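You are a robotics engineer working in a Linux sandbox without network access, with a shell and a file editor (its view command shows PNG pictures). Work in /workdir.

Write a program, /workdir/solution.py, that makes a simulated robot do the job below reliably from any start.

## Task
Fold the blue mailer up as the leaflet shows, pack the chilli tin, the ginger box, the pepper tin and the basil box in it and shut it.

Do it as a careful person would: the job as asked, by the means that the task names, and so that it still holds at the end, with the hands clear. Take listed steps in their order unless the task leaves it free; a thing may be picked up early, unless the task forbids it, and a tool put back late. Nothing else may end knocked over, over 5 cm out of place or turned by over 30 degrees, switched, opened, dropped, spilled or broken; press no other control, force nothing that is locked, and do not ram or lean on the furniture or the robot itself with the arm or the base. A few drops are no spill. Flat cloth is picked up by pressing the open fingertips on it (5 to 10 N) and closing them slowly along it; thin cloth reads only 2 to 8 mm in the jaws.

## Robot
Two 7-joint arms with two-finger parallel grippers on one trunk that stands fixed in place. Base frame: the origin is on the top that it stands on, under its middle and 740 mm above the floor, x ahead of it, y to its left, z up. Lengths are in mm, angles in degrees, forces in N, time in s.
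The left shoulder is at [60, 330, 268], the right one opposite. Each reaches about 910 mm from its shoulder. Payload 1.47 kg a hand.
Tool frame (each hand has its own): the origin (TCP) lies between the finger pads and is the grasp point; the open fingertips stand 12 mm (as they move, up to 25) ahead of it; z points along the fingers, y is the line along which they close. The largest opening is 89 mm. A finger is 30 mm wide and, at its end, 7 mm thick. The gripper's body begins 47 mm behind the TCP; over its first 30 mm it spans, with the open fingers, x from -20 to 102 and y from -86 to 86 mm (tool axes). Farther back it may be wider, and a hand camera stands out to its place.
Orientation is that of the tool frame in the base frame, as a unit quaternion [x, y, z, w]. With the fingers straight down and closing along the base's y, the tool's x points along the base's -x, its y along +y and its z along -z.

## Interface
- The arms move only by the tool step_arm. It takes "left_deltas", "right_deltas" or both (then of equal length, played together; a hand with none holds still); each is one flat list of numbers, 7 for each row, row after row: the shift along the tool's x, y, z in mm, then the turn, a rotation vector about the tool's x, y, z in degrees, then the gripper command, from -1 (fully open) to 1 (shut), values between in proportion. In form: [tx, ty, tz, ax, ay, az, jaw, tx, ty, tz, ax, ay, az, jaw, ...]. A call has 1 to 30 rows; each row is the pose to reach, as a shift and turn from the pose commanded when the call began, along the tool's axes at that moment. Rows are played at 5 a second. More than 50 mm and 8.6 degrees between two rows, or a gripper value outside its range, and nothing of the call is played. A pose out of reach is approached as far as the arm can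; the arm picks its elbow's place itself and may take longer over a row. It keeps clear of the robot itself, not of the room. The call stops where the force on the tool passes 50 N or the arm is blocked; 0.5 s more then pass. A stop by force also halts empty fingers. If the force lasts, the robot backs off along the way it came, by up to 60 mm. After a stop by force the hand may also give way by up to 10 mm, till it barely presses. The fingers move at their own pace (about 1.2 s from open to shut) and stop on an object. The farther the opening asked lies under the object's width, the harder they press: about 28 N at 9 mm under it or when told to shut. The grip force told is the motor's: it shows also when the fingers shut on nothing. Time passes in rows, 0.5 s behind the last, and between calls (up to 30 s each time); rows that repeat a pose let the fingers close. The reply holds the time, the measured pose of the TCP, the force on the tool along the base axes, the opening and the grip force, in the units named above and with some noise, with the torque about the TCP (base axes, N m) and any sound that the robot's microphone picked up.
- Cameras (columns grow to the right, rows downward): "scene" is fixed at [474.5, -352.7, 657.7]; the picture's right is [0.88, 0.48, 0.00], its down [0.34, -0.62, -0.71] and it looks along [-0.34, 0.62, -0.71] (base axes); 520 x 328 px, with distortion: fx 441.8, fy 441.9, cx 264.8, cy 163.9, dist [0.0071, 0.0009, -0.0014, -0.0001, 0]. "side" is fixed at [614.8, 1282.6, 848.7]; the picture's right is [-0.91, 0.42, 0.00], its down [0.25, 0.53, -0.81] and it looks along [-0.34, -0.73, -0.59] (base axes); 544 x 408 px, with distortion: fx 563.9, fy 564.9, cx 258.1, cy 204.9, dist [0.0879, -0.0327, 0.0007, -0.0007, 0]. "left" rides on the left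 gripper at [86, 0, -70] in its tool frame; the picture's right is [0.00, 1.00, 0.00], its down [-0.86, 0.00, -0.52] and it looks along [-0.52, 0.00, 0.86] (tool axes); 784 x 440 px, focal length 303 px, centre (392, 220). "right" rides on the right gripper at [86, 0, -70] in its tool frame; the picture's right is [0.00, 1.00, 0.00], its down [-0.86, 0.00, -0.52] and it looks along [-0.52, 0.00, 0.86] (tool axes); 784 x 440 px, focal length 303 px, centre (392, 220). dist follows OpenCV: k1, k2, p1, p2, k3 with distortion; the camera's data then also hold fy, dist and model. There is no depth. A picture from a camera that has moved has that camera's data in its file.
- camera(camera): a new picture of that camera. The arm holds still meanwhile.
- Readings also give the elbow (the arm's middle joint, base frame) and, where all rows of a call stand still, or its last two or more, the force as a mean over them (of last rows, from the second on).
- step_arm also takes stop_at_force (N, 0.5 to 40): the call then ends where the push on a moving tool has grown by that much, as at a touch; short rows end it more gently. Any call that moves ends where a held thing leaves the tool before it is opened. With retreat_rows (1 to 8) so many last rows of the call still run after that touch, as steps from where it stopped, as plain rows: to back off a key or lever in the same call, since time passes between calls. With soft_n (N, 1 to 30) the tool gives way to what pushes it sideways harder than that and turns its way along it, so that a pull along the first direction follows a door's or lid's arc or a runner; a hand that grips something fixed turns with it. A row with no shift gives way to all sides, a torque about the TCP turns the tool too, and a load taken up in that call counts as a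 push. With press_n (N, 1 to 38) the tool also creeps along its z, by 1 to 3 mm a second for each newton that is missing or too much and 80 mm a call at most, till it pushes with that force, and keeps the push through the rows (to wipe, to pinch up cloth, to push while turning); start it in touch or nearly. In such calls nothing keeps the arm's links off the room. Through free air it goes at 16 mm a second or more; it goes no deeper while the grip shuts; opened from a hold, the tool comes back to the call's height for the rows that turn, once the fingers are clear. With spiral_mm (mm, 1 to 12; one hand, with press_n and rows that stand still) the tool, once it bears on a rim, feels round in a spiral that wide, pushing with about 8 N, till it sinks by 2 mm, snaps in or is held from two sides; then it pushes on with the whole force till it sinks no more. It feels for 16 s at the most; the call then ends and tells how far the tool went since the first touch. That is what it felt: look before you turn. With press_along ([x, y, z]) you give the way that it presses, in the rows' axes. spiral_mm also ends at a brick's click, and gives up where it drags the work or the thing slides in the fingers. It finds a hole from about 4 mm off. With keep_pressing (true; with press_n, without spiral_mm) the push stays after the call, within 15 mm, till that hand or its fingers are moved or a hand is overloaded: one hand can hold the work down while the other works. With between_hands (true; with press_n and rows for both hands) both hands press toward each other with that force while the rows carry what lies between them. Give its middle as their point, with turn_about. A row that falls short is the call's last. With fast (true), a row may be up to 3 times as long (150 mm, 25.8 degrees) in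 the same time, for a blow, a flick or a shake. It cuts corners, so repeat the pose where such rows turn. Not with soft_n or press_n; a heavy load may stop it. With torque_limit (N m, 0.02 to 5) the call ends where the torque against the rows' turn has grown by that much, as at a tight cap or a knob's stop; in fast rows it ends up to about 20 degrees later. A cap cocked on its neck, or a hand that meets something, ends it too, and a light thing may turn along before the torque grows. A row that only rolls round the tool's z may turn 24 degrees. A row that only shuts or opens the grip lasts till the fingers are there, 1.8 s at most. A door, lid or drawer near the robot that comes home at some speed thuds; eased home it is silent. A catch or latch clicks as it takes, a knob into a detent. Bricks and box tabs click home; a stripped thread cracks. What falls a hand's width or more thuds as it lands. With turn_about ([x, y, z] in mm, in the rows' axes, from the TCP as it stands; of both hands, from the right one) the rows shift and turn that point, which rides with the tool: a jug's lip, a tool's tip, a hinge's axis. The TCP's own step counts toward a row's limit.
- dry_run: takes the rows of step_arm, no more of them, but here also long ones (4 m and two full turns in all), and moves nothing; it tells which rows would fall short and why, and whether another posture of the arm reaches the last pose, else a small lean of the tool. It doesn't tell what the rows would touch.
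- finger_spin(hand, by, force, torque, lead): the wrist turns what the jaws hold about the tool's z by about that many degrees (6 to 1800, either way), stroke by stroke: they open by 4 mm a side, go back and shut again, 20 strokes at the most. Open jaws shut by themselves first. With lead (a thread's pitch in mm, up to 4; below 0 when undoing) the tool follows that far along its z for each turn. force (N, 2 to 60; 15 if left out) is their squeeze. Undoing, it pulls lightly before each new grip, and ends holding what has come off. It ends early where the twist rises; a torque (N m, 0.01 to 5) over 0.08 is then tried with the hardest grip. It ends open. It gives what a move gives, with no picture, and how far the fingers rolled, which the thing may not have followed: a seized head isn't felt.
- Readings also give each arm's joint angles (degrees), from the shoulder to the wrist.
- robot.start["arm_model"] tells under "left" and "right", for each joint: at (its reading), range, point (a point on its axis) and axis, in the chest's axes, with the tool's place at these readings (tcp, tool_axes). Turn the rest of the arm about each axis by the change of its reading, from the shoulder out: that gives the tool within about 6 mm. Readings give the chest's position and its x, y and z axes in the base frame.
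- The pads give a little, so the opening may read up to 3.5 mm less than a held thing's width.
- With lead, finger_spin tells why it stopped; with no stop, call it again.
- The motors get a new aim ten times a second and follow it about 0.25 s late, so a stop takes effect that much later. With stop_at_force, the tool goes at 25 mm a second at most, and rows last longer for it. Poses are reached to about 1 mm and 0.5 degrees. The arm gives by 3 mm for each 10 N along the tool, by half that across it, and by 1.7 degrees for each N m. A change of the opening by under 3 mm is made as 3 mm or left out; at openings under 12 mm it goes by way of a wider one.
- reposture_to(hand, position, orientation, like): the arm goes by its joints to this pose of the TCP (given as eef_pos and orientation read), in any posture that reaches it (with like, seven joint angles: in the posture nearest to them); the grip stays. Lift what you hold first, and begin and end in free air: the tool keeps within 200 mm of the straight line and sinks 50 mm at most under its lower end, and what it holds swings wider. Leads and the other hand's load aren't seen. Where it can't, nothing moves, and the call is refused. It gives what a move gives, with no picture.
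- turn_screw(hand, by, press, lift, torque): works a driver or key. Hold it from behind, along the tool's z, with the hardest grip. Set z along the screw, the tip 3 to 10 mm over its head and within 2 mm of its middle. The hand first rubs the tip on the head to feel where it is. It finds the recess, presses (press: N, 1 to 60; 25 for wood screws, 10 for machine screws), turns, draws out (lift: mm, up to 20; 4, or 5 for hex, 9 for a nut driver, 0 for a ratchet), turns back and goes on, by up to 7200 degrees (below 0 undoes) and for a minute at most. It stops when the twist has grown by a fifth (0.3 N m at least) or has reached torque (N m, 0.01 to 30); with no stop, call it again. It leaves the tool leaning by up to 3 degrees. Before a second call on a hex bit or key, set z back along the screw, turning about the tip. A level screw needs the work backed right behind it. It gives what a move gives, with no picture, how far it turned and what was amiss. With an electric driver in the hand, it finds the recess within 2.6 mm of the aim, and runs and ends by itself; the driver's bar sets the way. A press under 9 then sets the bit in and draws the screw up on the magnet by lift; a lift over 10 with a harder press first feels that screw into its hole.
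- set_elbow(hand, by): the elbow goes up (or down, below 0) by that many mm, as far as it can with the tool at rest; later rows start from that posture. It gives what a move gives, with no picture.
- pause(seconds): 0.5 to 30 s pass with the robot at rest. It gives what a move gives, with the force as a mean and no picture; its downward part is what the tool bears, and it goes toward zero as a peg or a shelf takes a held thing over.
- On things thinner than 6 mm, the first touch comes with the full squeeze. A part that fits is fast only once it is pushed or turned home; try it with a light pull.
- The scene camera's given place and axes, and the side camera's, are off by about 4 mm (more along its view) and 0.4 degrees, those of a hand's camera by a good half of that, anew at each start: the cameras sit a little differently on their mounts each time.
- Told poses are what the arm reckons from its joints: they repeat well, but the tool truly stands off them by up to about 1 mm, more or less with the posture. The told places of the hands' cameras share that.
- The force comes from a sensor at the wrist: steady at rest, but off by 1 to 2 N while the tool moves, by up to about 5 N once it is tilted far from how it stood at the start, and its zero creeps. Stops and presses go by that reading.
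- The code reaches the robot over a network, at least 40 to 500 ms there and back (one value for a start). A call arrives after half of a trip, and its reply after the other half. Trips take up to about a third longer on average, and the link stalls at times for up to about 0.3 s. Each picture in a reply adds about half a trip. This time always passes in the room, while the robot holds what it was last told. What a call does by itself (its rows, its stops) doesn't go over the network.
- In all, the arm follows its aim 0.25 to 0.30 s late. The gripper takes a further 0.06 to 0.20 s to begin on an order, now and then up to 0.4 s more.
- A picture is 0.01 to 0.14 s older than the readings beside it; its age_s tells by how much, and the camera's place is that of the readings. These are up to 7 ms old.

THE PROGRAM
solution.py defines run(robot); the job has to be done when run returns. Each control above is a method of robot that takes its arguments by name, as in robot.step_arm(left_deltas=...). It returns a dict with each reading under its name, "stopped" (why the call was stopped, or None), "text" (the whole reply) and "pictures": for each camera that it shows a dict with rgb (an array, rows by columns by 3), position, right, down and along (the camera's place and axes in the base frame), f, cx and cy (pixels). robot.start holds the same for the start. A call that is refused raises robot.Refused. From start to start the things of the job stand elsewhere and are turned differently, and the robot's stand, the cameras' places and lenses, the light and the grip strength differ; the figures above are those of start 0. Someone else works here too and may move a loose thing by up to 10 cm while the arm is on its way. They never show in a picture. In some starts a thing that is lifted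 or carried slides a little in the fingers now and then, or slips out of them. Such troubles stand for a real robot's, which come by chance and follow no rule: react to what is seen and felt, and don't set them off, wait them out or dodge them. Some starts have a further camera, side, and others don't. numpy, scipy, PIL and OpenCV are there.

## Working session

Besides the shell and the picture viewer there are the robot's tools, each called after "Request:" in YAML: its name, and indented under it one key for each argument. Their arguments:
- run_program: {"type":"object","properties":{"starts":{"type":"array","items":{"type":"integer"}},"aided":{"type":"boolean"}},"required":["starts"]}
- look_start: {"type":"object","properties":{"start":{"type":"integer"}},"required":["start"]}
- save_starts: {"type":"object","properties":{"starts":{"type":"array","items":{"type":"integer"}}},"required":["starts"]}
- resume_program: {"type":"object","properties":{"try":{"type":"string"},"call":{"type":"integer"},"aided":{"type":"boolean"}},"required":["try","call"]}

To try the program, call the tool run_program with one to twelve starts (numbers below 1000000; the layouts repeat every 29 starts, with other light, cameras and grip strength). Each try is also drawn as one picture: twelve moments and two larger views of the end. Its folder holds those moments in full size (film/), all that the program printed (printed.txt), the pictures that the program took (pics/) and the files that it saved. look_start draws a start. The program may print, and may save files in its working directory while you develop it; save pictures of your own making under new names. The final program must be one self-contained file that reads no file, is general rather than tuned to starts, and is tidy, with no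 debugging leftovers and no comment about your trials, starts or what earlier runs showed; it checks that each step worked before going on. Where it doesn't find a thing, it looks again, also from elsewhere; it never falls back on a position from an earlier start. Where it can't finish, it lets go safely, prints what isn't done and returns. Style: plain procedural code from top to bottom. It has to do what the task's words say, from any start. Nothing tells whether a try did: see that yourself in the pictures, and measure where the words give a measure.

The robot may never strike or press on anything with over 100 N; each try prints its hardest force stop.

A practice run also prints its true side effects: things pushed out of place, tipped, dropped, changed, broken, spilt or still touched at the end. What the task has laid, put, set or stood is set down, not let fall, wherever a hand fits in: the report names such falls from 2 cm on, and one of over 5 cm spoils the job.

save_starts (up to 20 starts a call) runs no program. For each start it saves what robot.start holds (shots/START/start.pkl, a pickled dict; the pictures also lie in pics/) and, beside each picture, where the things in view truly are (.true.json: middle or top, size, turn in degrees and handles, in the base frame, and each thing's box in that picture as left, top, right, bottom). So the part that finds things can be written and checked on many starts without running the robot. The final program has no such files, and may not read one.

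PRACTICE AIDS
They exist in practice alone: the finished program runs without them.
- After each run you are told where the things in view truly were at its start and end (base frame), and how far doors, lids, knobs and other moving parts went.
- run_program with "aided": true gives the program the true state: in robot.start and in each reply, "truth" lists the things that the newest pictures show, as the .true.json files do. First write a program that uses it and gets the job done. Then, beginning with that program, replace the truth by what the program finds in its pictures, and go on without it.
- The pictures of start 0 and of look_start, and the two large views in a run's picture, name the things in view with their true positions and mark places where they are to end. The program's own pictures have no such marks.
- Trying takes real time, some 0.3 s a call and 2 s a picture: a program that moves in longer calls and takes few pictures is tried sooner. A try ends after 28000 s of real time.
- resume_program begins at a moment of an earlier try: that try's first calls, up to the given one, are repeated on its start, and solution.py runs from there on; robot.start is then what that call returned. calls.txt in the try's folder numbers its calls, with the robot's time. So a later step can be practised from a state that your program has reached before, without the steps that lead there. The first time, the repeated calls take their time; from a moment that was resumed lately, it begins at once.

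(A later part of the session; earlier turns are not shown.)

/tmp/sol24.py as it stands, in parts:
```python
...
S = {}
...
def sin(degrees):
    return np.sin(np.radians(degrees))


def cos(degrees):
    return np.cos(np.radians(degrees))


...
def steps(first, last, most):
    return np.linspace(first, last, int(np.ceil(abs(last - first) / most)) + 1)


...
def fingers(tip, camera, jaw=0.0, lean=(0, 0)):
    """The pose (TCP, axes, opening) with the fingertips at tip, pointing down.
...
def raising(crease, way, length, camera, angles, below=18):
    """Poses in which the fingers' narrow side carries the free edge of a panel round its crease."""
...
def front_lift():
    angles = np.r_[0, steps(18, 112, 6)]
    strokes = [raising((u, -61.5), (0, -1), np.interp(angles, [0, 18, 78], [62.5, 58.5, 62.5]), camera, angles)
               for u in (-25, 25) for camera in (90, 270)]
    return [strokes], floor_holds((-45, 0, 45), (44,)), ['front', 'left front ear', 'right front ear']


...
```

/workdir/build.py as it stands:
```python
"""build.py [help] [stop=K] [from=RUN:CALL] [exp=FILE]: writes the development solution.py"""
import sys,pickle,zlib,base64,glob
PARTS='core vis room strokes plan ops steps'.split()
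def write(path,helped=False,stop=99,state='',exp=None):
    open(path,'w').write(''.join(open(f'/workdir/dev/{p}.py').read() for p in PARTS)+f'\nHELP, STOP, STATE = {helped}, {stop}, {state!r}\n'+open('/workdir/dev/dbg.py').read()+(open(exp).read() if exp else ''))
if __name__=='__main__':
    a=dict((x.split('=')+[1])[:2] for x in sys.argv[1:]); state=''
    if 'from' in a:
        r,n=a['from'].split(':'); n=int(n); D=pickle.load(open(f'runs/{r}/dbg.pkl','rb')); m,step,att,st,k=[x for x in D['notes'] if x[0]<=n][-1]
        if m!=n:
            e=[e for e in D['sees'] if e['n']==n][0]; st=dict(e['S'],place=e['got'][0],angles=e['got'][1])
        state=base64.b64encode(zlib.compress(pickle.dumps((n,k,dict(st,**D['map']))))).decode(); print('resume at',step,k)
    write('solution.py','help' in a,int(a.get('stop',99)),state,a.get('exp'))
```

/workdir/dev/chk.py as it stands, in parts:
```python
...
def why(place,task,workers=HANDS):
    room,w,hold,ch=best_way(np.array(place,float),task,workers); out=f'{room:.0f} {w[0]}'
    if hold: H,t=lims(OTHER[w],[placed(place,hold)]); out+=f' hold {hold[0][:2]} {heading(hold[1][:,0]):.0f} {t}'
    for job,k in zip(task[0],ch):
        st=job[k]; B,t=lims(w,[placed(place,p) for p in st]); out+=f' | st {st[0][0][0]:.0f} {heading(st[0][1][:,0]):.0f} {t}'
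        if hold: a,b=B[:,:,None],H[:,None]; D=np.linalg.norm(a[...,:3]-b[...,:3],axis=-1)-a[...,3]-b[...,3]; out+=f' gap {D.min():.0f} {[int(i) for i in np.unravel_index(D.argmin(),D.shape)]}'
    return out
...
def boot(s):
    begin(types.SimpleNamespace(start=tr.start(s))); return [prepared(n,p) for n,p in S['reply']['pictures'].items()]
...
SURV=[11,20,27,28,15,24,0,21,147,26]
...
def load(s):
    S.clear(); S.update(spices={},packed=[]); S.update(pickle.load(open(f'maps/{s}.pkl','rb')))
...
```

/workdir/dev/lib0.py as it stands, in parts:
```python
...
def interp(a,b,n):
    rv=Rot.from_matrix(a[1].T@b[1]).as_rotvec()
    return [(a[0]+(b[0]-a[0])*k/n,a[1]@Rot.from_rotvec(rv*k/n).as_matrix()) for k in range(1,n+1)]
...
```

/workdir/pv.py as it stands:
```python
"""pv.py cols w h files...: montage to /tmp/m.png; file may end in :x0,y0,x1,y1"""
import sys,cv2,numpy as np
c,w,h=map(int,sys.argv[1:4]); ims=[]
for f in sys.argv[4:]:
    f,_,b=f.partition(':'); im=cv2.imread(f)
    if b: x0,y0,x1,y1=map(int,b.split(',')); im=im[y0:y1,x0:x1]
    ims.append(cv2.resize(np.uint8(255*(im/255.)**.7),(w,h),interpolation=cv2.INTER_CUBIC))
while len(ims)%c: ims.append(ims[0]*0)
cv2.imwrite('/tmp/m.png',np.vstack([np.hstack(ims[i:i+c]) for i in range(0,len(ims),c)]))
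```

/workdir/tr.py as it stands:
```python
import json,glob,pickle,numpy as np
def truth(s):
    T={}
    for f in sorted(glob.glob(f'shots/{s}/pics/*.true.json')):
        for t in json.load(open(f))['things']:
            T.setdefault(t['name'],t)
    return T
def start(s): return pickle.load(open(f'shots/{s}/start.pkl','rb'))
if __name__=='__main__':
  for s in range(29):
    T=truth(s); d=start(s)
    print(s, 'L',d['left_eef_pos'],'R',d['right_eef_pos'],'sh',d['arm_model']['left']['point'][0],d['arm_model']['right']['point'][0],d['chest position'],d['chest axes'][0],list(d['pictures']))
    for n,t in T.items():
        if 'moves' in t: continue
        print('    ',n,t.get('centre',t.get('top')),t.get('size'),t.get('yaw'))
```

```bash
cd /workdir && cat dev/vis.py dev/room.py
```

```text
# ---------------------------------------------------------------- pictures

BLUE, WARM, WOOD = 0.25, -0.25, -0.58


def prepared(name, shot):
    """A picture made ready for measuring. Its tone is high on blue card and low on wood and cut edges."""
    rgb, f, centre = np.ascontiguousarray(shot['rgb']), shot['f'], np.array([shot['cx'], shot['cy']]) - 0.5
    if shot.get('dist') is not None:
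        lens, plain = (np.array([[f, 0, centre[0]], [0, fy, centre[1]], [0, 0, 1]]) for fy in (shot['fy'], f))
        rgb = cv2.undistort(rgb, lens, np.array(shot['dist'], float), None, plain)
    rgb = cv2.GaussianBlur(np.float32(rgb), (0, 0), 0.6) + 3
    arms = [arm_room(hand, *measured(hand))[0] for hand in HANDS]
    balls = np.vstack([(arm[:8] if hand == name else arm) + [0, 0, 0, 4] for hand, arm in zip(HANDS, arms)] + [S['stand'][None]])
    return dict(name=name, rgb=rgb, tone=np.log(rgb[..., 2] / rgb[..., 0]), f=f, centre=centre, balls=balls,
                eye=np.array(shot['position'], float), axes=np.array([shot['right'], shot['down'], shot['along']], float))


def pictures(names):
    return [prepared(name, S['robot'].camera(camera=name)['pictures'][name]) for name in names if name in S['mounts']]


def project(view, points, mount=None):
    """Where points of the base frame lie in a picture, allowing for the shift and turn of the camera on its mount."""
    mount = S['mounts'][view['name']] if mount is None else mount
    local = (points - view['eye']) @ (cv2.Rodrigues(np.radians(mount[3:]))[0] @ view['axes']).T - mount[:3]
    return np.where(local[..., 2:] > 20, view['f'] * local[..., :2] / np.maximum(local[..., 2:], 20) + view['centre'], -999.0)


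def sample(image, pixels):
    """An image's values at an array of pixels (rows by columns by 2); NaN outside it."""
    return cv2.remap(image, np.float32(pixels), None, cv2.INTER_LINEAR, borderValue=(np.nan,) * 3)


def tone_at(view, pixels):
    return sample(view['tone'], pixels) - S['casts'][view['name']]


def behind_robot(view, points):
    rays, centres = points - view['eye'], view['balls'][:, :3] - view['eye']
    length = np.linalg.norm(rays, axis=-1, keepdims=True)
    ahead = rays / length @ centres.T
    nearest = np.clip(ahead, 0, length)
    return (np.sum(centres ** 2, 1) - 2 * nearest * ahead + nearest ** 2 < view['balls'][:, 3] ** 2).any(-1)


# ---------------------------------------------------------------- finding the mailer

def blank_edges():
    """Points along the panels' outlines: their panel's number, place, outward way and whether the card is cut there."""
    found = []
    for k, (name, (parent, _, _, outline)) in enumerate(PANELS.items()):
        joined = [np.float32(panel[3]) for other, panel in PANELS.items() if other == parent or panel[0] == name]
        for a, b in zip(np.array(outline), np.roll(outline, -1, 0)):
            out, count = unit([b[1] - a[1], a[0] - b[0]]), int(np.linalg.norm(b - a) / 6)
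            for point in np.linspace(a, b, count + 2)[1:-1]:
                cut = all(cv2.pointPolygonTest(other, tuple(point + out), False) < 0 for other in joined)
                found.append([k, *point, 1.5, *out, 0, cut])
    found = np.array(found)
    return found[:, 0].astype(int), found[:, 1:4], found[:, 4:7], found[:, 7] > 0


EDGE_PANEL, EDGE_POINT, EDGE_OUT, EDGE_CUT = blank_edges()
PANEL_AT = np.full((640, 640), -1, np.int8)
for _k, _panel in enumerate(PANELS.values()):
    cv2.fillPoly(PANEL_AT, [np.int32(np.round(_panel[3])) + 320], _k)


def world_frames(place, angles):
    """The axes and shifts (arrays) that carry each flat panel to its place in the base frame."""
    frames = panel_frames(angles)
    return turn(UP, place[2]) @ np.array([frames[name][0] for name in PANELS]), to_world(place, [frames[name][1] for name in PANELS])


def carried(frames, panels, points):
    return np.einsum('nij,nj->ni', frames[0][panels], points) + frames[1][panels]


def card_along(eye, frames, points):
    """How far behind each point (before it, below 0) the line of sight through it first meets card."""
    axes, shifts = frames
    start, rays = np.einsum('pij,pi->pj', axes, eye - shifts)[:, None], unit(points - eye) @ axes
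    far = (1.5 - start[..., 2]) / np.where(abs(rays[..., 2]) < 1e-6, 1e-6, rays[..., 2])
    cell = np.clip(np.round(start + far[..., None] * rays) + 320, 0, 639).astype(int)
    hit = (PANEL_AT[cell[..., 1], cell[..., 0]] == np.arange(len(axes))[:, None]) & (far > 0)
    return np.where(hit, far, 9999).min(0) - np.linalg.norm(points - eye, axis=1)


def edges_in(view, frames):
    """The edge points where a picture should pass from blue to brown: their numbers, flat places, pixels and outward ways."""
    axes = frames[0][EDGE_PANEL]
    sight = unit(np.einsum('nij,ni->nj', axes, view['eye'] - carried(frames, EDGE_PANEL, EDGE_POINT)))
    facing, side = sight[:, 2:], np.sum(sight * EDGE_OUT, 1, keepdims=True)
    face = np.sign(facing) * UP
    outward = unit(EDGE_OUT * abs(facing) - face * side)
    flat = EDGE_POINT + 1.5 * np.where(EDGE_CUT[:, None], face, outward)
    points, beside, beyond, inside, rim = (carried(frames, EDGE_PANEL, flat + by) for by in (
        0, np.cross(EDGE_OUT, UP), 4.5 * outward, -4 * outward, EDGE_OUT - 3 * face))
    pixels = project(view, points)
    normals = unit(project(view, beside) - pixels) @ [[0, 1], [-1, 0]]
    normals *= np.sign(np.sum(normals * (project(view, beyond) - pixels), 1, keepdims=True))
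    depth = card_along(view['eye'], frames, np.vstack([points, beyond, inside, rim])).reshape(4, -1)
    strip = EDGE_CUT & (depth[3] > 0) & (3 * side[:, 0] * view['f'] > 2 * np.linalg.norm(points - view['eye'], axis=1))
    within = ((pixels > 4) & (pixels < np.array(view['tone'].shape[::-1]) - 5)).all(1)
    shown = within & (depth[0] > -1) & (depth[2] < 999) & ((depth[1] > 999) | strip) & ~behind_robot(view, points)
    shown &= EDGE_CUT | (abs(facing[:, 0]) > 0.15)
    return np.flatnonzero(shown), flat[shown], pixels[shown], normals[shown]


def edge_offsets(view, pixels, normals, reach):
    """How many pixels outward of each given one the nearest end of blue lies; NaN where there is none."""
    if not len(pixels):
        return np.zeros(0)
    ts = np.arange(-reach - 3, reach + 4.0)
    line, along = pixels[:, None] + ts[:, None] * normals[:, None], (normals @ [[0, 1], [-1, 0]])[:, None]
    rgb = sum(sample(view['rgb'], line + k * along) for k in (-3, -1.5, 0, 1.5, 3)) / 5
    tone = np.log(rgb[..., 2] / rgb[..., 0]) - S['casts'][view['name']]
    windows = np.lib.stride_tricks.sliding_window_view(tone, 6, 1)
    blue, brown = windows[..., :3].max(-1), windows[..., 3:].min(-1)
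    level = (blue + brown) / 2
    ends = (blue > BLUE) & (brown < 0.05) & (blue - brown > 0.4) & (windows[..., 2] >= level) & (windows[..., 3] < level)
    offsets = np.where(ends, ts[2:-3] + (windows[..., 2] - level) / np.maximum(windows[..., 2] - windows[..., 3], 1e-6), 999)
    nearest = offsets[np.arange(len(pixels)), abs(offsets).argmin(1)]
    return np.where(nearest < 999, nearest, np.nan)


def fit(views, place, angles, slack, reaches=(16, 10, 6, 4, 3), calibrate=()):
    """Fit the mailer's place, and the angles named in slack (degrees of leeway), to the edges in some pictures.

    The mounts of the cameras in calibrate are fitted as well. Returns place, angles and the place's uncertainty in mm.
    """
    def unpack(x):
        mounts = dict(zip(calibrate, x[3 + len(slack):].reshape(-1, 6)))
        return x[:3], dict(angles, **dict(zip(slack, x[3:]))), mounts

    def pixels_at(x, found):
        where, folds, mounts = unpack(x)
        frames = world_frames(where, folds)
        return np.concatenate([np.sum(project(view, carried(frames, EDGE_PANEL[ks], flat), mounts.get(view['name'])) * normals, 1)
                               for view, (ks, flat, _, normals) in zip(views, found)])

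    x = np.r_[place, [angles.get(name, 0.0) for name in slack], np.ravel([S['mounts'][name] for name in calibrate])]
    prior = np.r_[x[:3 + len(slack)], np.zeros(6 * len(calibrate))]
    stiffness = np.r_[30, 30, 15, list(slack.values()), [2, 2, 3, 0.22, 0.22, 0.22] * len(calibrate)] ** -2.0
    for reach in reaches:
        where, folds, mounts = unpack(x)
        S['mounts'].update(mounts)
        found = [edges_in(view, world_frames(where, folds)) for view in views]
        offsets = np.concatenate([edge_offsets(view, edges[2], edges[3], reach) for view, edges in zip(views, found)])
        now = pixels_at(x, found)
        slopes = np.stack([(pixels_at(x + 0.05 * way, found) - now) / 0.05 for way in np.eye(len(x))], 1)
        slopes, offsets, step = slopes[np.isfinite(offsets)], offsets[np.isfinite(offsets)], 0 * x
        for scale in (reach, reach / 2, reach / 4, reach / 4):
            weights = 0.1 / (1 + ((offsets - slopes @ step) / scale) ** 2)
            normal = slopes.T * weights @ slopes + np.diag(stiffness)
            step = np.linalg.solve(normal, slopes.T * weights @ offsets + stiffness * (prior - x))
        x = x + step
    where, folds, mounts = unpack(x)
    S['mounts'].update(mounts)
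    return where, folds, np.sqrt(np.diag(np.linalg.inv(normal))[:3] @ [1, 1, 4])


def agreement(views, place, angles, panels=PANELS):
    """How many of some panels' edge points the pictures should show, and how many of them they do."""
    frames, wanted = world_frames(place, angles), np.isin(list(PANELS), list(panels))[EDGE_PANEL]
    offsets = []
    for view in views:
        ks, _, pixels, normals = edges_in(view, frames)
        offsets += list(edge_offsets(view, pixels[wanted[ks]], normals[wanted[ks]], 3))
    return len(offsets), np.sum(np.abs(offsets) < 2.5)


def blueness(view, points):
    """1 where a picture shows blue at a point, -1 where it shows wood and about 0 where it can't tell."""
    tone = tone_at(view, project(view, points))
    return np.where(np.isnan(tone), 0, np.where(tone > BLUE, 1, np.where(tone < WARM, -1, -0.15)))


def mailer_points(angles, panels=PANELS):
    frames = panel_frames(angles)
    return np.vstack([GRIDS[name] @ frames[name][0].T + frames[name][1] for name in panels])


def climb(scores, places, sizes):
    """Of some places the best, after the better ones have been improved by ever smaller random steps."""
    random = np.random.default_rng(0)
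    for count, size in zip((120, 120, 60, 30, 10, 5, 3), sizes):
        places = places[np.argsort(-np.hstack([scores(places[k:k + 4000]) for k in range(0, len(places), 4000)]))[:count]]
        tries = places[:, None] + random.normal(0, 1, (len(places), 16, len(size))) * size * (np.arange(16) > 0)[:, None]
        places = tries[np.arange(len(places)), scores(tries.reshape(-1, len(size))).reshape(-1, 16).argmax(1)]
    return places[scores(places).argmax()]


def search(views, middle, spread):
    """The place, within spread of middle, where the mailer as it is folded now covers most blue and least wood."""
    points = mailer_points(S['angles'])[::2]
    return climb(lambda places: sum(blueness(view, points_at(places, points)).mean(1) for view in views),
                 middle + np.random.default_rng(0).uniform(-1, 1, (6000, 3)) * spread, np.outer((30, 20, 12, 7, 4, 2), (1, 1, 0.4)))


# ---------------------------------------------------------------- finding the spices
# Each spice: its length, and how much darker its top is than the label on it, in the logarithms of red, green and blue.

SPICES = {'chilli tin': (70, (0.1, 0.95, 0.95)), 'ginger box': (75, (0.03, 0.18, 0.9)),
          'pepper tin': (70, (1.1, 1.1, 1.0)), 'basil box': (75, (1.0, 0.45, 0.85))}
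CLEARLY = 0.33


def label_scores(views, name, places):
    """For each picture, how well a spice's label and the colour round it fit at some places (x, y, yaw, height of the top)."""
    length, hue = SPICES[name][0], np.eye(3, dtype=np.float32) - 0.22
    colour = np.float32(SPICES[name][1]) @ hue
    edges = [((u * length, s * 12.7, 0), (0, s, 0)) for s in SIDES for u in (-0.3, 0, 0.3)]
    edges += [((s * 0.41 * length, v, 0), (s * 0.6, 0, 0)) for s in SIDES for v in (-7, 7)]
    points = points_at(places, np.array([np.add(point, np.multiply(out, by)) for point, out in edges for by in (-5, -3, -1.3, 1.5, 4, 7)]))
    points[..., 2], scores = places[:, 3:], []
    for view in views:
        label, border = np.log(sample(view['rgb'], project(view, points))).reshape(-1, len(edges), 2, 3, 3).mean(3).transpose(2, 0, 1, 3)
        step = (label - border) @ hue / (colour @ colour)
        match = np.tanh(2 * (step @ colour - 1.2 * np.linalg.norm(np.cross(step, colour), axis=-1))).clip(-0.15)
        tint = np.ptp(label.mean(1) - np.multiply([0, 0.4, 1], S['casts'][view['name']] - 0.2), axis=-1)
        scores.append(np.nan_to_num((match.mean(1) + match.min(1)) / 2 - np.maximum(tint - 0.2, 0)).clip(-0.05))
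    return np.array(scores)


def find_spice(views, name, spots, top):
    """The place of a spice that lies near one of some spots, and how clearly the best picture shows it there."""
    places = np.array([[x, y, yaw, top] for x, y in spots for yaw in range(0, 180, 20)])
    place = climb(lambda places: label_scores(views, name, places).sum(0) - ((places[:, 3] - top) / 25) ** 2, places,
                  np.outer((4, 3, 2, 1.3, 0.8, 0.5, 0.3), (1, 1, 2, 0.4)))
    return place, label_scores(views, name, place[None]).max()


# ---------------------------------------------------------------- the table and what stands on it

CELL, CORNER = 10.0, np.array([-400.0, -1000.0, 0.0])
CELLS = np.dstack(np.mgrid[0:140, 0:200, 0:1][..., 0]) * CELL + CORNER
LEVELS = np.arange(0, 400, CELL)


def smoothness(view):
    """How far a picture looks like smooth wood (1) or rough floor (-1)."""
    light = np.log(view['rgb'].sum(-1))
    grain = np.sqrt(cv2.blur((cv2.GaussianBlur(light, (0, 0), 1) - cv2.GaussianBlur(light, (0, 0), 3)) ** 2, (9, 9)).clip(0))
    return np.clip((0.021 - grain) / 0.006, -1, 1)


def set_casts(views):
    """Take each camera's colour cast from the table round the mailer."""
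    near = np.linalg.norm(CELLS - to_world(S['place'], [0, 90, 0]), axis=-1) < 450
    for name in S['casts']:
        tones = np.hstack([sample(cv2.blur(view['tone'], (5, 5)), project(view, CELLS))[
            near & (sample(smoothness(view), project(view, CELLS)) > 0) & ~behind_robot(view, CELLS)] for view in views if view['name'] == name])
        if np.sum(tones < WARM) > 200:
            S['casts'][name] = np.clip(np.percentile(tones[tones < WARM], 25) - WOOD, -0.2, 0.2)


def table_depth(wood):
    """How far each cell lies inside the rectangle that holds most wood and least floor."""
    best = -np.inf, None
    for yaw in range(90):
        along = (CELLS @ turn(UP, yaw))[..., :2] / CELL
        bins, low, high = np.round(along).astype(int) + 150, np.array([0, 0]), np.array([299, 299])
        for k in (0, 1, 0, 1):
            within = (bins[..., 1 - k] >= low[1 - k]) & (bins[..., 1 - k] <= high[1 - k])
            sums = np.cumsum(np.bincount(bins[..., k][within], wood[within] - 0.02, 300))
            high[k] = np.argmax(sums - np.minimum.accumulate(sums))
            low[k] = np.argmin(sums[:high[k] + 1])
        if sums[high[1]] - sums[low[1]] > best[0]:
            best = sums[high[1]] - sums[low[1]], CELL * np.minimum(along + 149.5 - low, high - 149.5 - along).min(-1)
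    return best[1]


def map_room(views):
    """Map the table top, and the distance to whatever hides table and floor in all the hands' pictures."""
    free, wood = np.zeros(LEVELS.shape + CELLS.shape[:2], bool), np.zeros(CELLS.shape[:2])
    for view in views:
        rgb = cv2.blur(view['rgb'], (3, 3))
        tone, green = np.log(rgb[..., 2] / rgb[..., 0]), np.log(rgb[..., 1] / rgb[..., 0])
        bare = np.float32((tone - S['casts'][view['name']] < WOOD + 0.16) & (abs(green - 0.42 * tone) < 0.13))
        bare = cv2.morphologyEx(bare, cv2.MORPH_OPEN, np.ones((9, 9)))
        free |= [sample(bare, project(view, CELLS + z * UP)) > 0.5 for z in LEVELS]
        smooth = sample(cv2.erode(bare, np.ones((7, 7))) * smoothness(view), project(view, CELLS))
        wood += np.nan_to_num(smooth) * (500 / np.linalg.norm(CELLS - view['eye'], axis=-1)) ** 2
    flat = np.clip(np.round(to_mailer(S['place'], CELLS)).astype(int) + 320, 0, 639)
    blank = cv2.dilate(np.uint8(PANEL_AT[flat[..., 1], flat[..., 0]] >= 0), np.ones((3, 3))) > 0
    S['table'] = table_depth(np.where(blank, 1, np.clip(wood, -1, 1)))[..., None]
    heights = CELL * np.cumprod(~free & ~blank, 0).sum(0)
    for foot in (S['shoulder']['left'], S['shoulder']['right'], POLE_BALLS[0]):
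        heights[np.linalg.norm(CELLS[..., :2] - foot[:2], axis=-1) < 100] = 0
    heights = cv2.morphologyEx(cv2.morphologyEx(heights, cv2.MORPH_CLOSE, np.ones((5, 5))), cv2.MORPH_OPEN, np.ones((5, 5)))
    S['clear'] = CELL * (distance_transform_edt(heights[..., None] <= np.arange(0, 600, CELL)) - 1)
    S['wood'], S['heights'] = wood, heights  # DEV


def mapped(name, points):
    """At points of the base frame: the distance to the nearest thing ('clear') or to the table's edge ('table')."""
    cells = np.clip(np.round((points[..., :3] - CORNER) / CELL).astype(int), 0, np.array(S[name].shape) - 1)
    return S[name][cells[..., 0], cells[..., 1], cells[..., 2]]
```

```bash
cd /workdir && cat dev/dbg.py dev/chk.py dev/dry.py dev/mock.py; cat /tmp/a.py
```

```text
# ---------------------------------------------------------------- dev only
import contextlib, traceback, pickle, time, base64, zlib, copy, sys
np.set_printoptions(precision=1, suppress=True, linewidth=220, legacy='1.25')
TN = {'front wall': 'front', 'back wall': 'back', 'lid': 'lid', 'tuck flap': 'flap'}
for _d in ('left', 'right'):
    TN.update({_d + ' front ear': _d + ' front ear', _d + ' back ear': _d + ' back ear', _d + ' lid wing': _d + ' wing',
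               _d + ' outer wall': _d + ' outer', _d + ' wall top': _d + ' top', _d + ' inner wall': _d + ' inner'})
DBG = {'T': {}, 'v': 1, 'n': 0, 'pics': [], 'sees': [], 'notes': [], 'help': HELP, 'spices': []}
def short(n): return ''.join(w[0] for w in n.split()) if ' ' in n else n
def small(): return copy.deepcopy({k: v for k, v in S.items() if k not in ('robot', 'reply', 'clear', 'table', 'wood', 'heights')})
class Spy:
    def __init__(self, robot): self.r = robot; self.start = robot.start; self.Refused = robot.Refused
    def __getattr__(self, name):
        def call(**kw):
            DBG['n'] += 1
            r = getattr(self.r, name)(**kw)
            if name == 'camera':
                t = r.get('truth') or []
                if isinstance(t, dict): t = t.get('things', [])
                for a in t: DBG['T'][a['name']] = a
                DBG['pics'].append((kw['camera'], {k: v for k, v in r['pictures'][kw['camera']].items() if k != 'rgb'}, {k: v for k, v in S['reply'].items() if k[:4] in ('left', 'righ')}, DBG['n']))
                return r
            DBG['T'] = {}
            snd = [l for l in r.get('text', '').splitlines() if any(w in l for w in ('sound', 'heard', 'click', 'thud'))]
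            loud = snd or (r['stopped'] and 'as was asked' not in r['stopped'] and 'held thing' not in r['stopped'])
            f = sys._getframe(1); who = []
            while f and f.f_code.co_name not in ('do', 'run'): who.insert(0, f.f_code.co_name); f = f.f_back
            for h in HANDS:
                if h + '_deltas' in kw or kw.get('hand') == h:
                    R = Rotation.from_quat(r[h + '_orientation']).as_matrix(); pl = S.get('place', (0, 0, 0)); Y = turn(UP, pl[2])
                    line = ' '.join(map(str, (f"  #{DBG['n']} t={r['time_s']:.0f} {h[0]} {'>'.join(w for w in who[1:] if w not in ('move','follow','hurry'))} tip", to_mailer(pl, r[h + '_eef_pos'] + R[:, 2] * tip_length(r[h + '_opening'])), 'F', np.array(r[h + '_contact_force']) @ Y,
                          'oF', np.array(r[OTHER[h] + '_contact_force']) @ Y, 'op', r[h + '_opening'], (r['stopped'] or '').split(';')[0].replace('the force on the tool changed by as much as was asked', 'force'), snd or '')))
                    print(line, np.int32(r[h + '_joint angles']), file=DBG['f'])
                    if loud: print(line)
            return r
        return call
def audit(views, expected, place, angles, sure):
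    T = DBG['T']; m = T.get('blue mailer'); A = {TN[n[12:]]: t['now'] for n, t in T.items() if 'now' in t}
    DBG['sees'].append(dict(pics=list(range(len(DBG['pics']) - len(views), len(DBG['pics']))), S=small(), expected=expected, truth=T, n=DBG['n'], step=DBG['step'], got=(place, dict(angles), sure)))
    err = np.r_[place[:2] - m['centre'][:2], wrap(place[2] - m['yaw'])] if m else np.zeros(3)
    bad = abs(err).max() > 4.5 or any(abs(angles[n] - A.get(n, angles[n])) > 7 for n in expected if 'top' not in n and 'inner' not in n)
    print(f"## {DBG['n']} see{len(DBG['sees'])-1} t={S['reply']['time_s']:.0f}", place, err if m else '', *DBG.get('q', ()), '' if sure else 'UNSURE', 'BAD' if bad else '', m and m['tilt'] > 1 and f"tilt {m['tilt']}" or '',
          ' '.join(f'{short(n)}={angles[n]:.0f}' + (f'/{A[n]:.0f}' if n in A else '') for n in PANELS if n in expected or abs(A.get(n, angles[n]) - angles[n]) >= (15 if 'top' in n or 'inner' in n else 5)))
    if DBG['help'] and m and (bad or not sure):
        return place - err, dict(dict(S['angles'], **expected), **A), True
    return place, angles, sure
def audit_spice(name, place, clarity):
    t = DBG['T'].get(name); DBG['spices'].append((len(DBG['pics']) - 1, name, place, t))
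    print(f"## {DBG['n']} pic{len(DBG['pics'])-1}", name, place, round(clarity, 2), t and (np.r_[place[:2] - t['centre'][:2], wrap(2 * (place[2] - t['yaw'])) / 2], t['centre'][2], t['tilt']) or '', 'in box', to_mailer(S['place'], place[:3] * [1, 1, 0])[:2], round(wrap(2 * (place[2] - S['place'][2])) / 2))
def note(step, attempt, details):
    DBG['step'] = step; DBG['notes'].append((DBG['n'], step, attempt, small(), DBG['k']))
    print(f"== {DBG['n']} t={S['reply']['time_s']:.0f} cpu={time.process_time():.0f}", step, attempt or '', *[d for d in details if not isinstance(d, tuple)])
def keep_survey(views):
    DBG['map'] = {k: np.int16(S[k]) for k in ('heights', 'table')}; DBG['wood'] = S['wood']
    audit(views[-10:], {}, S['place'], S['angles'], True); print('  ', {n[:3]: p[:2].astype(int).tolist() for n, p in S['spices'].items()})
def restore(state):
    S.update(state); S['clear'] = CELL * (distance_transform_edt(S['heights'][..., None] <= np.arange(0, 600, CELL)) - 1)
plain_do = do
def do(step, *details):
    DBG['k'] = DBG.get('k', -1) + 1
    if DBG['k'] >= STOP: raise Failed('stop here')
    if DBG['k'] >= DBG.get('skip', 0): plain_do(step, *details)
def run(robot):
    with open('log.txt', 'w') as f, open('moves.txt', 'w') as DBG['f'], contextlib.redirect_stdout(f):
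        try:
            spy = Spy(robot)
            if STATE:
                DBG['n'], DBG['skip'], state = pickle.loads(zlib.decompress(base64.b64decode(STATE)))
                restore(state); S.update(robot=spy); S['reply'] = spy.pause(seconds=0.5); DBG['map'] = {k: S[k] for k in ('heights', 'table')}
            else: begin(spy)
            main()
        except Failed as e: print('FAILED', e)
        except Exception: traceback.print_exc(file=f)
        print('end', DBG['n'], S['reply']['time_s'], round(time.process_time()))
    pickle.dump({k: v for k, v in DBG.items() if k != 'f'}, open('dbg.pkl', 'wb'))

def peek(tag, cams=('scene', 'side', 'left', 'right')):
    pictures(cams); T = DBG['T']; m = T.get('blue mailer')
    print('PEEK', tag, DBG['n'], m and (m['centre'], m['yaw'], m['tilt']), ' '.join(f"{short(TN[n[12:]])}={t['now']:.0f}" for n, t in sorted(T.items()) if 'now' in t and abs(t['now']) > 3))
import sys; sys.path.insert(0,'.'); sys.path.insert(0,'dev')
import tr,types,time,os
import build; build.write(f'/tmp/sol{os.getpid()%50}.py'); exec(compile(open(f'/tmp/sol{os.getpid()%50}.py').read(),f'/tmp/sol{os.getpid()%50}.py','exec'))
def boxd(P,lo,hi):
    d=np.maximum(np.array(lo)-P,P-np.array(hi)); return np.linalg.norm(np.maximum(d,0),axis=1)+np.minimum(d.max(1),0)
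def segd(P,a,b,r,hx):
    a,b=np.array(a,float),np.array(b,float); Q=P[:,1:]; t=np.clip((Q-a)@(b-a)/((b-a)@(b-a)),0,1); d=np.c_[np.linalg.norm(Q-a-t[:,None]*(b-a),axis=1)-r,abs(P[:,0])-hx]
    return np.linalg.norm(np.maximum(d,0),axis=1)+np.minimum(d.max(1),0)
def handd(pose,P):
    P=(P-pose[0])@pose[1]; w=pose[2]/2; t=tip_length(pose[2]); Q=P.copy(); Q[:,1]=abs(Q[:,1])
    ey,ez=np.interp(2*w,[0,50,89],[45,67,81]),np.interp(2*w,[0,50,89],[-41,-51,-67])
    return {'tip':boxd(Q,[-15,w,t-9],[15,w+6.5,t]),'finger':boxd(Q,[-15.5,w,t-46],[15.5,w+13,t-9]),
      'link':np.minimum(np.minimum(segd(Q,(w+9,t-47),(w+20,t-59),6,14),segd(Q,(w+20,t-59),(ey,ez),6,8)),segd(Q,(w+9,t-47),(14,-50),6,14)),
      'body':boxd(Q,[-22,-47,-150],[27,47,-52])-5,'bbox':boxd(Q,[-57,-17,-121],[-30,17,-80]),'cam':boxd(Q,[76,-21,-98],[111,21,-63]),
      'wrist':np.where(P[:,2]<-130,np.hypot(P[:,0],P[:,1])-48,999)}
def panel_pts(angles,names=None):
    F=panel_frames(angles); out={}
    for n,(_,_,_,o) in PANELS.items():
        o=np.array(o,float); pts=[a+(b-a)*k for a,b in zip(o,np.roll(o,-1,0)) for k in np.linspace(0,1,int(np.linalg.norm(b-a)/3)+2)]
        c=o.astype(np.float32)
        pts+=[(u,v) for u in np.arange(o[:,0].min(),o[:,0].max(),6) for v in np.arange(o[:,1].min(),o[:,1].max(),6) if cv2.pointPolygonTest(c,(float(u),float(v)),False)>0]
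        out[n]=np.c_[np.array(pts),np.full(len(pts),1.5)]@F[n][0].T+F[n][1]
    return out
def check(pose,angles,lim=5,tag=''):
    o=[]
    for n,P in panel_pts(angles).items():
        for k,d in handd(pose,P).items():
            if d.min()-1.5<lim: o.append(f'{n}/{k}:{d.min()-1.5:.0f}')
    print(tag,pose[0]+pose[1][:,2]*tip_length(pose[2]),' '.join(o))
def lims(h,ps):
    tcp,ax,jaw=stacked(ps); b=arm_room(h,tcp,ax,jaw)[0]; e,wr,j,reach=posture(h,tcp,ax)
    d={'reach':reach.min()-15,'j6':2*(j[:,5].min()+15),'j4':3*(178-j[:,3].max()),'j7':175-abs(j[:,6]).max(),'j2':3*(j[:,1].min()+38),'j5':135-abs(j[:,4]).max(),'stand':gap(b[:,:-3],S['stand'][h]).min(),'map':(mapped('clear',b)-b[...,3]).min(),'table':(mapped('table', tcp) + 10 * np.maximum(tcp[..., 2] - 29, 0)).min()}
    return b,' '.join(f'{k}={v:.0f}' for k,v in d.items() if v<18)
def why(place,task,workers=HANDS):
    room,w,hold,ch=best_way(np.array(place,float),task,workers); out=f'{room:.0f} {w[0]}'
    if hold: H,t=lims(OTHER[w],[placed(place,hold)]); out+=f' hold {hold[0][:2]} {heading(hold[1][:,0]):.0f} {t}'
    for job,k in zip(task[0],ch):
        st=job[k]; B,t=lims(w,[placed(place,p) for p in st]); out+=f' | st {st[0][0][0]:.0f} {heading(st[0][1][:,0]):.0f} {t}'
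        if hold: a,b=B[:,:,None],H[:,None]; D=np.linalg.norm(a[...,:3]-b[...,:3],axis=-1)-a[...,3]-b[...,3]; out+=f' gap {D.min():.0f} {[int(i) for i in np.unravel_index(D.argmin(),D.shape)]}'
    return out
def draw(view,place,angles,reach=3,scale=1):
    im=np.uint8(np.clip(view['rgb'][...,::-1]*1.25,0,255)).copy(); im=cv2.resize(im,None,fx=scale,fy=scale)
    ks,_,px,n=edges_in(view,world_frames(place,angles)); o=edge_offsets(view,px,n,reach)
    for p,d in zip(px,o): cv2.circle(im,tuple(np.int32(((p+.5)*scale-.5)*16)),16,(0,255,0) if abs(d)<1.2 else (0,255,255) if abs(d)<99 else (0,0,255),-1,16,4)
    return im
def montage(ims,c,size=None,f='/tmp/m.png'):
    size=size or ims[0].shape[1::-1]; ims=[cv2.resize(i,size,interpolation=cv2.INTER_AREA) for i in ims]
    while len(ims)%c: ims.append(ims[0]*0)
    cv2.imwrite(f,np.vstack([np.hstack(ims[i:i+c]) for i in range(0,len(ims),c)]))
def boot(s):
    begin(types.SimpleNamespace(start=tr.start(s))); return [prepared(n,p) for n,p in S['reply']['pictures'].items()]
import pickle,glob,os
def surveyed(s):
    V0=boot(s); V=[]
    RR=pickle.load(open(f'runs/034_start{s}/shots.pkl','rb')); setpose('right',RR[4]['pictures']['right'])
    for r in RR:
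        for n,p in r['pictures'].items(): setpose(n,p)
        V+=[prepared(n,p) for n,p in r['pictures'].items()]
    for h in HANDS: S['aim'][h]=measured(h)
    return V0,V
SURV=[11,20,27,28,15,24,0,21,147,26]
def setpose(n,p):
    if n not in HANDS: return
    y=unit(p['right']); z=unit(.856*np.array(p['along'])-.517*np.array(p['down'])); R=np.c_[np.cross(y,z),y,z]
    S['reply']=dict(S['reply'],**{n+'_eef_pos':p['position']-R@[86,0,-70],n+'_orientation':Rotation.from_matrix(R).as_quat(),n+'_opening':0.0})
def load(s):
    S.clear(); S.update(spices={},packed=[]); S.update(pickle.load(open(f'maps/{s}.pkl','rb')))
class Run:
    def __init__(s,name):
        s.dir=glob.glob(f'runs/{name}')[0]; s.D=pickle.load(open(s.dir+'/dbg.pkl','rb'))
        s.files=sorted(glob.glob(s.dir+'/pics/*.png'),key=lambda f:int(os.path.basename(f).split('_')[0]))[-len(s.D['pics']):]
    def view(s,k):
        name,meta,reply,n=s.D['pics'][k]; assert name in os.path.basename(s.files[k]); S['reply']=reply
        return prepared(name,dict(meta,rgb=cv2.imread(s.files[k])[...,::-1]))
    def at(s,i):
        e=s.D['sees'][i]
        if S.get('run')!=s.dir: S.clear(); restore(dict(s.D['map'],run=s.dir))
        S.update(copy.deepcopy(e['S'])); m=e['truth'].get('blue mailer')
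        return e,[s.view(k) for k in e['pics']],m and np.r_[m['centre'][:2],S['place'][2]+wrap(m['yaw']-S['place'][2])],{TN[n[12:]]:t['now'] for n,t in e['truth'].items() if 'now' in t}
"""The whole job on a kinematic stand-in, with a saved map."""
exec(open('dev/chk.py').read())
from mock import Mock
def fake_survey(attempt):
    for h in HANDS: rise(h,335); swing(h,lookouts(h,0)[-1])
fake_survey.__name__='survey'; survey=fake_survey
def see(expected={},**k): S['angles']=dict(S['angles'],**expected); DBG['see']=DBG.get('see',0)+1
def pictures(names): return []
def require(c,t):
    if not c and any(w in str(t) for w in ('room','way','reach')): raise Failed(t)
def find_spice(v,name,spots,top): t=T[name]; return np.array([*t['centre'][:2],t['yaw'],26]),1
def audit_spice(*a): pass
for s in sys.argv[1:]:
    if '_' in s:
        D=pickle.load(open(f'runs/{s}/dbg.pkl','rb')); s=int(s.split('start')[1])%29; st=dict(D['map'],place=D['notes'][1][3]['place'])
    else: s=int(s); st={k:v for k,v in pickle.load(open(f'maps/{s}.pkl','rb')).items() if k in('place','table','heights')}
    print('########',s); T=tr.truth(s); DBG['f']=open('/tmp/moves.txt','w'); DBG['see']=DBG['n']=0; DBG['k']=-1
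    begin(Spy(Mock(s))); restore(st); S['spices']={n:find_spice(0,n,0,0)[0] for n in SPICES}
    try: main()
    except Failed as e: print('FAILED',e)
    print('end',DBG['n'],DBG['see'],round(S['reply']['time_s']))
"""A kinematic stand-in for the robot, to catch plain bugs before a real try."""
import sys,time; sys.path.insert(0,'.')
import tr,numpy as np,runpy
from scipy.spatial.transform import Rotation as Ro
class Mock:
    class Refused(Exception): pass
    def __init__(s,n): s.start=tr.start(n); s.r=dict(s.start); s.T=tr.truth(n)
    def out(s,dt): s.r['time_s']+=dt+0.25; return dict(s.r,stopped=None,truth=list(s.T.values()))
    def step_arm(s,**k):
        for h in('left','right'):
            if h+'_deltas' in k:
                A=np.reshape(k[h+'_deltas'],(-1,7)); a=A[-1]; R=Ro.from_quat(s.r[h+'_orientation']); f=3 if k.get('fast') else 1
                assert len(A)<=30 and np.linalg.norm(np.diff(np.vstack([np.zeros(3),A[:,:3]]),axis=0),axis=1).max()<=50*f
                s.r[h+'_eef_pos']=(s.r[h+'_eef_pos']+R.apply(a[:3])).tolist(); s.r[h+'_orientation']=(R*Ro.from_rotvec(np.radians(a[3:6]))).as_quat().tolist(); s.r[h+'_opening']=round((1-a[6])*44.4,1)
        return s.out(len(A)*.2+.5)
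    def reposture_to(s,hand,position,orientation,like): s.r[hand+'_eef_pos']=position; s.r[hand+'_orientation']=orientation; s.r[hand+'_joint angles']=np.round(like).tolist(); return s.out(2)
    def pause(s,seconds): return s.out(seconds)
    def camera(s,camera): return s.out(0)
if __name__=='__main__':
    g={}; exec(open('solution.py').read(),g); S=g['S']
    see=g['see']
    def see2(tag='',cams=()):
        if 'place' not in S: see(tag)
        print('##',tag,round(S['reply']['time_s']),round(time.process_time(),1))
    def need(n,lo,hi=999): S['angles'][n]=lo+12
    g['see']=see2; g['need']=need; lk=g['look']; g['look']=lambda tag='',cams=('scene',): lk(tag,cams) if 'place' not in S else None
    if len(sys.argv)>2: g['S']['x']=1; b=g['begin']; g['begin']=lambda r:(b(r),lk(),S.update(place=np.array(eval(sys.argv[2]),float)))
    g['begin'](g['Spy'](Mock(int(sys.argv[1])))); g['main']()
exec(open('dev/chk.py').read())
for s in range(29):
    if s in SURV: load(s)
    else: boot(s)
    m=tr.truth(s)['blue mailer']; p=np.array([*m['centre'][:2],m['yaw']]); print(s,p,why(p,front_lift()))
```

```bash
cd /workdir && export OMP_NUM_THREADS=1 OPENBLAS_NUM_THREADS=1; sed -i "s/print(s,p,why/S['place']=p; print(s,p,why/" /tmp/a.py; python /tmp/a.py; python pv.py 2 700 430 start0/pics/000_scene.png start0/pics/000_side.png
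```

```text
0 [214. 170.  56.] -31 l hold [-45.  44.] 0  | st 25 -90  gap -31 [17, 14, 13]
1 [277. 184.  96.] -0 l hold [-45.  44.] 0  | st 25 -90  gap -0 [17, 14, 13]
2 [296.  37. 117.] 24 l hold [-45.  44.] 0  | st 25 -90  gap 24 [17, 8, 11]
3 [258. 160.  91.] 1 l hold [-45.  44.] 0  | st 25 -90  gap 1 [17, 14, 13]
4 [200. 175.  76.] -10 l hold [-45.  44.] 90  | st 25 -90 stand=12 gap -10 [17, 14, 13]
5 [229. 147. 108.] 16 l hold [-45.  44.] 0  | st 25 -90  gap 24 [17, 8, 11]
6 [177. 145.  53.] -22 l hold [-45.  44.] 0  | st 25 -90  gap -22 [17, 14, 13]
7 [311. 229.  95.] -14 l hold [-45.  44.] 0  | st 25 -90  gap -14 [17, 14, 13]
8 [214. 189.  81.] -11 l hold [-45.  44.] 90  | st 25 -90 stand=12 gap -10 [17, 14, 13]
9 [193. 136. 118.] -4 l hold [-45.  44.] 0  | st -25 -90  gap -4 [17, 8, 6]
10 [260. 200. 110.] 10 l hold [-45.  44.] 0  | st 25 -90  gap 13 [17, 14, 13]
11 [ 111. -209.  -46.] -78 l hold [-45.  44.] 0 j4=-20 stand=-51 | st -25 90 stand=-78 map=-14 gap -74 [16, 13, 15]
12 [278. 186.  77.] -15 r hold [-45.  44.] 0 j4=10 stand=0 | st -25 -90  gap -14 [17, 14, 13]
13 [245. 150.  90.] 4 l hold [-45.  44.] 0  | st 25 -90  gap 4 [17, 14, 13]
14 [300. 233.  89.] -21 l hold [-45.  44.] 0  | st 25 -90  gap -21 [17, 14, 13]
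15 [ 226. -252.   83.] -17 r hold [45. 44.] 90  | st -25 90 j4=6 j7=9 j2=15 stand=-10 table=5 gap -13 [17, 14, 13]
16 [286. 195. 115.] 16 l hold [-45.  44.] 0  | st 25 -90  gap 17 [17, 14, 13]
17 [219. 118.  55.] -4 r hold [-45.  44.] 0 j4=11 stand=1 | st 25 -90  gap 2 [17, 14, 13]
18 [282. 146.  76.] -3 r hold [ 0. 44.] 90 j4=14 stand=6 | st -25 -90  gap -0 [17, 8, 11]
19 [230. 187.  74.] -19 l hold [-45.  44.] 0  | st 25 -90  gap -19 [17, 14, 13]
20 [ 153. -122.   12.] -38 l hold [-45.  44.] 0 j4=11 stand=2 | st 25 -90 stand=10 gap -38 [17, 14, 13]
21 [168. 130. 110.] -4 l hold [-45.  44.] 0  | st -25 -90  gap -4 [17, 8, 6]
22 [249. 153. 123.] 15 l hold [-45.  44.] 0  | st 25 -90 stand=17 gap 24 [17, 8, 11]
23 [251. 170.  78.] -14 l hold [-45.  44.] 0  | st 25 -90  gap -14 [17, 14, 13]
24 [ 230. -156.   80.] 13 r hold [45. 44.] 180  | st -25 -90  gap 16 [17, 14, 13]
25 [159. 117.  64.] -4 l hold [-45.  44.] 90 stand=16 | st 25 -90  gap -3 [17, 14, 13]
26 [256. 196.  84.] -14 l hold [-45.  44.] 0  | st 25 -90 table=15 gap -14 [17, 14, 13]
27 [ 498. -298.  112.] -53 r hold [45. 44.] 0 reach=-3 j7=5 | st -25 -90  gap -54 [1, 15, 13]
28 [ 149. -129.  -75.] -48 l hold [45. 44.] 0 j4=-2 stand=-21 | st -25 -90 stand=-15 gap 5 [17, 12, 14]
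```

View /tmp/m.png

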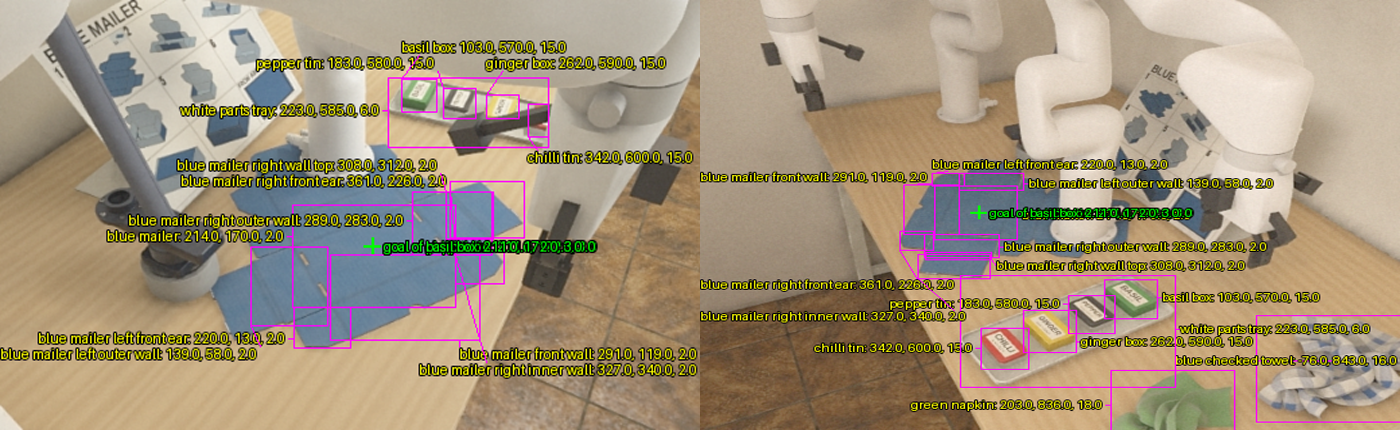

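```bash
cd /workdir && export OMP_NUM_THREADS=1 OPENBLAS_NUM_THREADS=1; grep -l -i "drag" dev/*.py dev_bak1/* runs/*/printed.txt runs/*/log.txt 2>/dev/null | head -20; cat > /tmp/b.py <<'E'
exec(open('dev/chk.py').read())
def fl(lean,us=(-50,0,50),su=(-25,25)):
    jobs,_,r=front_lift()
    angles = np.r_[0, steps(18, 112, 6)]
    jobs = [[raising((u, -61.5), (0, -1), np.interp(angles, [0, 18, 78], [62.5, 58.5, 62.5]), camera, angles) for u in su for camera in (90, 270)]]
    H=[fingers([u,44,3+15*sin(lean)],way+half,0.0,(lean*cos(way),lean*sin(way))) for u,way in ((-50,180),(-50,135),(-40,90),(40,90),(50,45),(50,0)) for half in (0,180)]
    return jobs,H,r
for s in range(29):
    if s in SURV: load(s)
    else: boot(s)
    m=tr.truth(s)['blue mailer']; p=np.array([*m['centre'][:2],m['yaw']]); S['place']=p; print(s,p,why(p,fl(15)),'||',why(p,fl(22))[:4])
E
python /tmp/b.py
```

```text
dev/m11.py
runs/035_start0/log.txt
runs/035_start11/log.txt
runs/035_start2/log.txt
0 [214. 170.  56.] 28 l hold [-54.6  48.6] 135  | st 25 -90  gap 41 [17, 14, 13] || 27 l
1 [277. 184.  96.] 34 l hold [-40.   50.5] 90  | st 25 -90  gap 37 [17, 14, 13] || 42 l
2 [296.  37. 117.] 50 l hold [-56.5  44. ] 180  | st 25 -90  gap 50 [17, 8, 8] || 59 l
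3 [258. 160.  91.] 35 l hold [-40.   50.5] 90  | st 25 -90  gap 39 [17, 14, 13] || 41 l
4 [200. 175.  76.] 18 l hold [-56.5  44. ] -0  | st -25 -90  gap 20 [17, 8, 6] || 16 l
5 [229. 147. 108.] 20 l hold [40.  50.5] 90  | st -25 -90  gap 23 [17, 14, 13] || 31 l
6 [177. 145.  53.] 15 l hold [-54.6  48.6] 135 stand=17 | st 25 -90  gap 49 [17, 8, 8] || 3 r 
7 [311. 229.  95.] 33 l hold [-56.5  44. ] 180  | st 25 -90  gap 50 [17, 8, 8] || 41 l
8 [214. 189.  81.] 18 l hold [-56.5  44. ] -0  | st -25 -90  gap 20 [17, 8, 6] || 17 l
9 [193. 136. 118.] 21 l hold [40.  50.5] 90  | st -25 -90  gap 40 [17, 14, 13] || 25 l
10 [260. 200. 110.] 22 l hold [-56.5  44. ] 180  | st 25 -90  gap 50 [17, 8, 8] || 31 l
11 [ 111. -209.  -46.] -78 l hold [-40.   50.5] 90 j4=18 stand=12 | st -25 90 stand=-78 map=-14 gap -50 [17, 14, 14] || -78 
12 [278. 186.  77.] 42 l hold [-54.6  48.6] 135  | st 25 -90  gap 49 [17, 8, 8] || 43 l
13 [245. 150.  90.] 34 l hold [-40.   50.5] 90  | st 25 -90  gap 41 [17, 14, 13] || 37 l
14 [300. 233.  89.] 30 l hold [-54.6  48.6] 135  | st 25 -90  gap 49 [17, 8, 8] || 38 l
15 [ 226. -252.   83.] -5 r hold [54.6 48.6] 45  | st 25 -90 j4=17 stand=9 table=-5 gap 22 [17, 8, 8] || -5 r
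16 [286. 195. 115.] 36 l hold [-56.5  44. ] 180  | st 25 -90  gap 50 [17, 8, 8] || 37 l
17 [219. 118.  55.] 20 l hold [-56.5  44. ] -0  | st 25 -90  gap 26 [17, 8, 9] || 13 l
18 [282. 146.  76.] 32 l hold [-54.6  48.6] 135  | st 25 -90  gap 49 [17, 8, 8] || 41 l
19 [230. 187.  74.] 25 l hold [-54.6  48.6] 135  | st 25 -90  gap 49 [17, 8, 8] || 23 l
20 [ 153. -122.   12.] -15 l hold [-56.5  44. ] 180 j4=3 stand=-12 | st 25 -90 stand=10 gap -1 [3, 14, 14] || -11 
21 [168. 130. 110.] 18 l hold [40.  50.5] 90  | st -25 -90  gap 38 [17, 14, 13] || 18 l
22 [249. 153. 123.] 31 l hold [40.  50.5] 90  | st -25 -90  gap 34 [17, 14, 13] || 35 l
23 [251. 170.  78.] 25 l hold [-56.5  44. ] -0  | st 25 -90  gap 26 [17, 8, 9] || 18 l
24 [ 230. -156.   80.] 22 r hold [56.5 44. ] 0  | st -25 -90  gap 50 [17, 8, 8] || 27 r
25 [159. 117.  64.] 10 l hold [-40.   50.5] 90 stand=14 | st 25 -90  gap 35 [17, 14, 13] || -5 l
26 [256. 196.  84.] 18 l hold [-54.6  48.6] 135  | st -25 -90  gap 22 [17, 8, 8] || 21 l
27 [ 498. -298.  112.] 8 r hold [56.5 44. ] 180  | st -25 -90  gap 6 [1, 15, 13] || 26 r
28 [ 149. -129.  -75.] -48 l hold [54.6 48.6] 45 j4=11 stand=1 | st 25 -90 stand=-9 gap -6 [17, 13, 15] || -48 
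```

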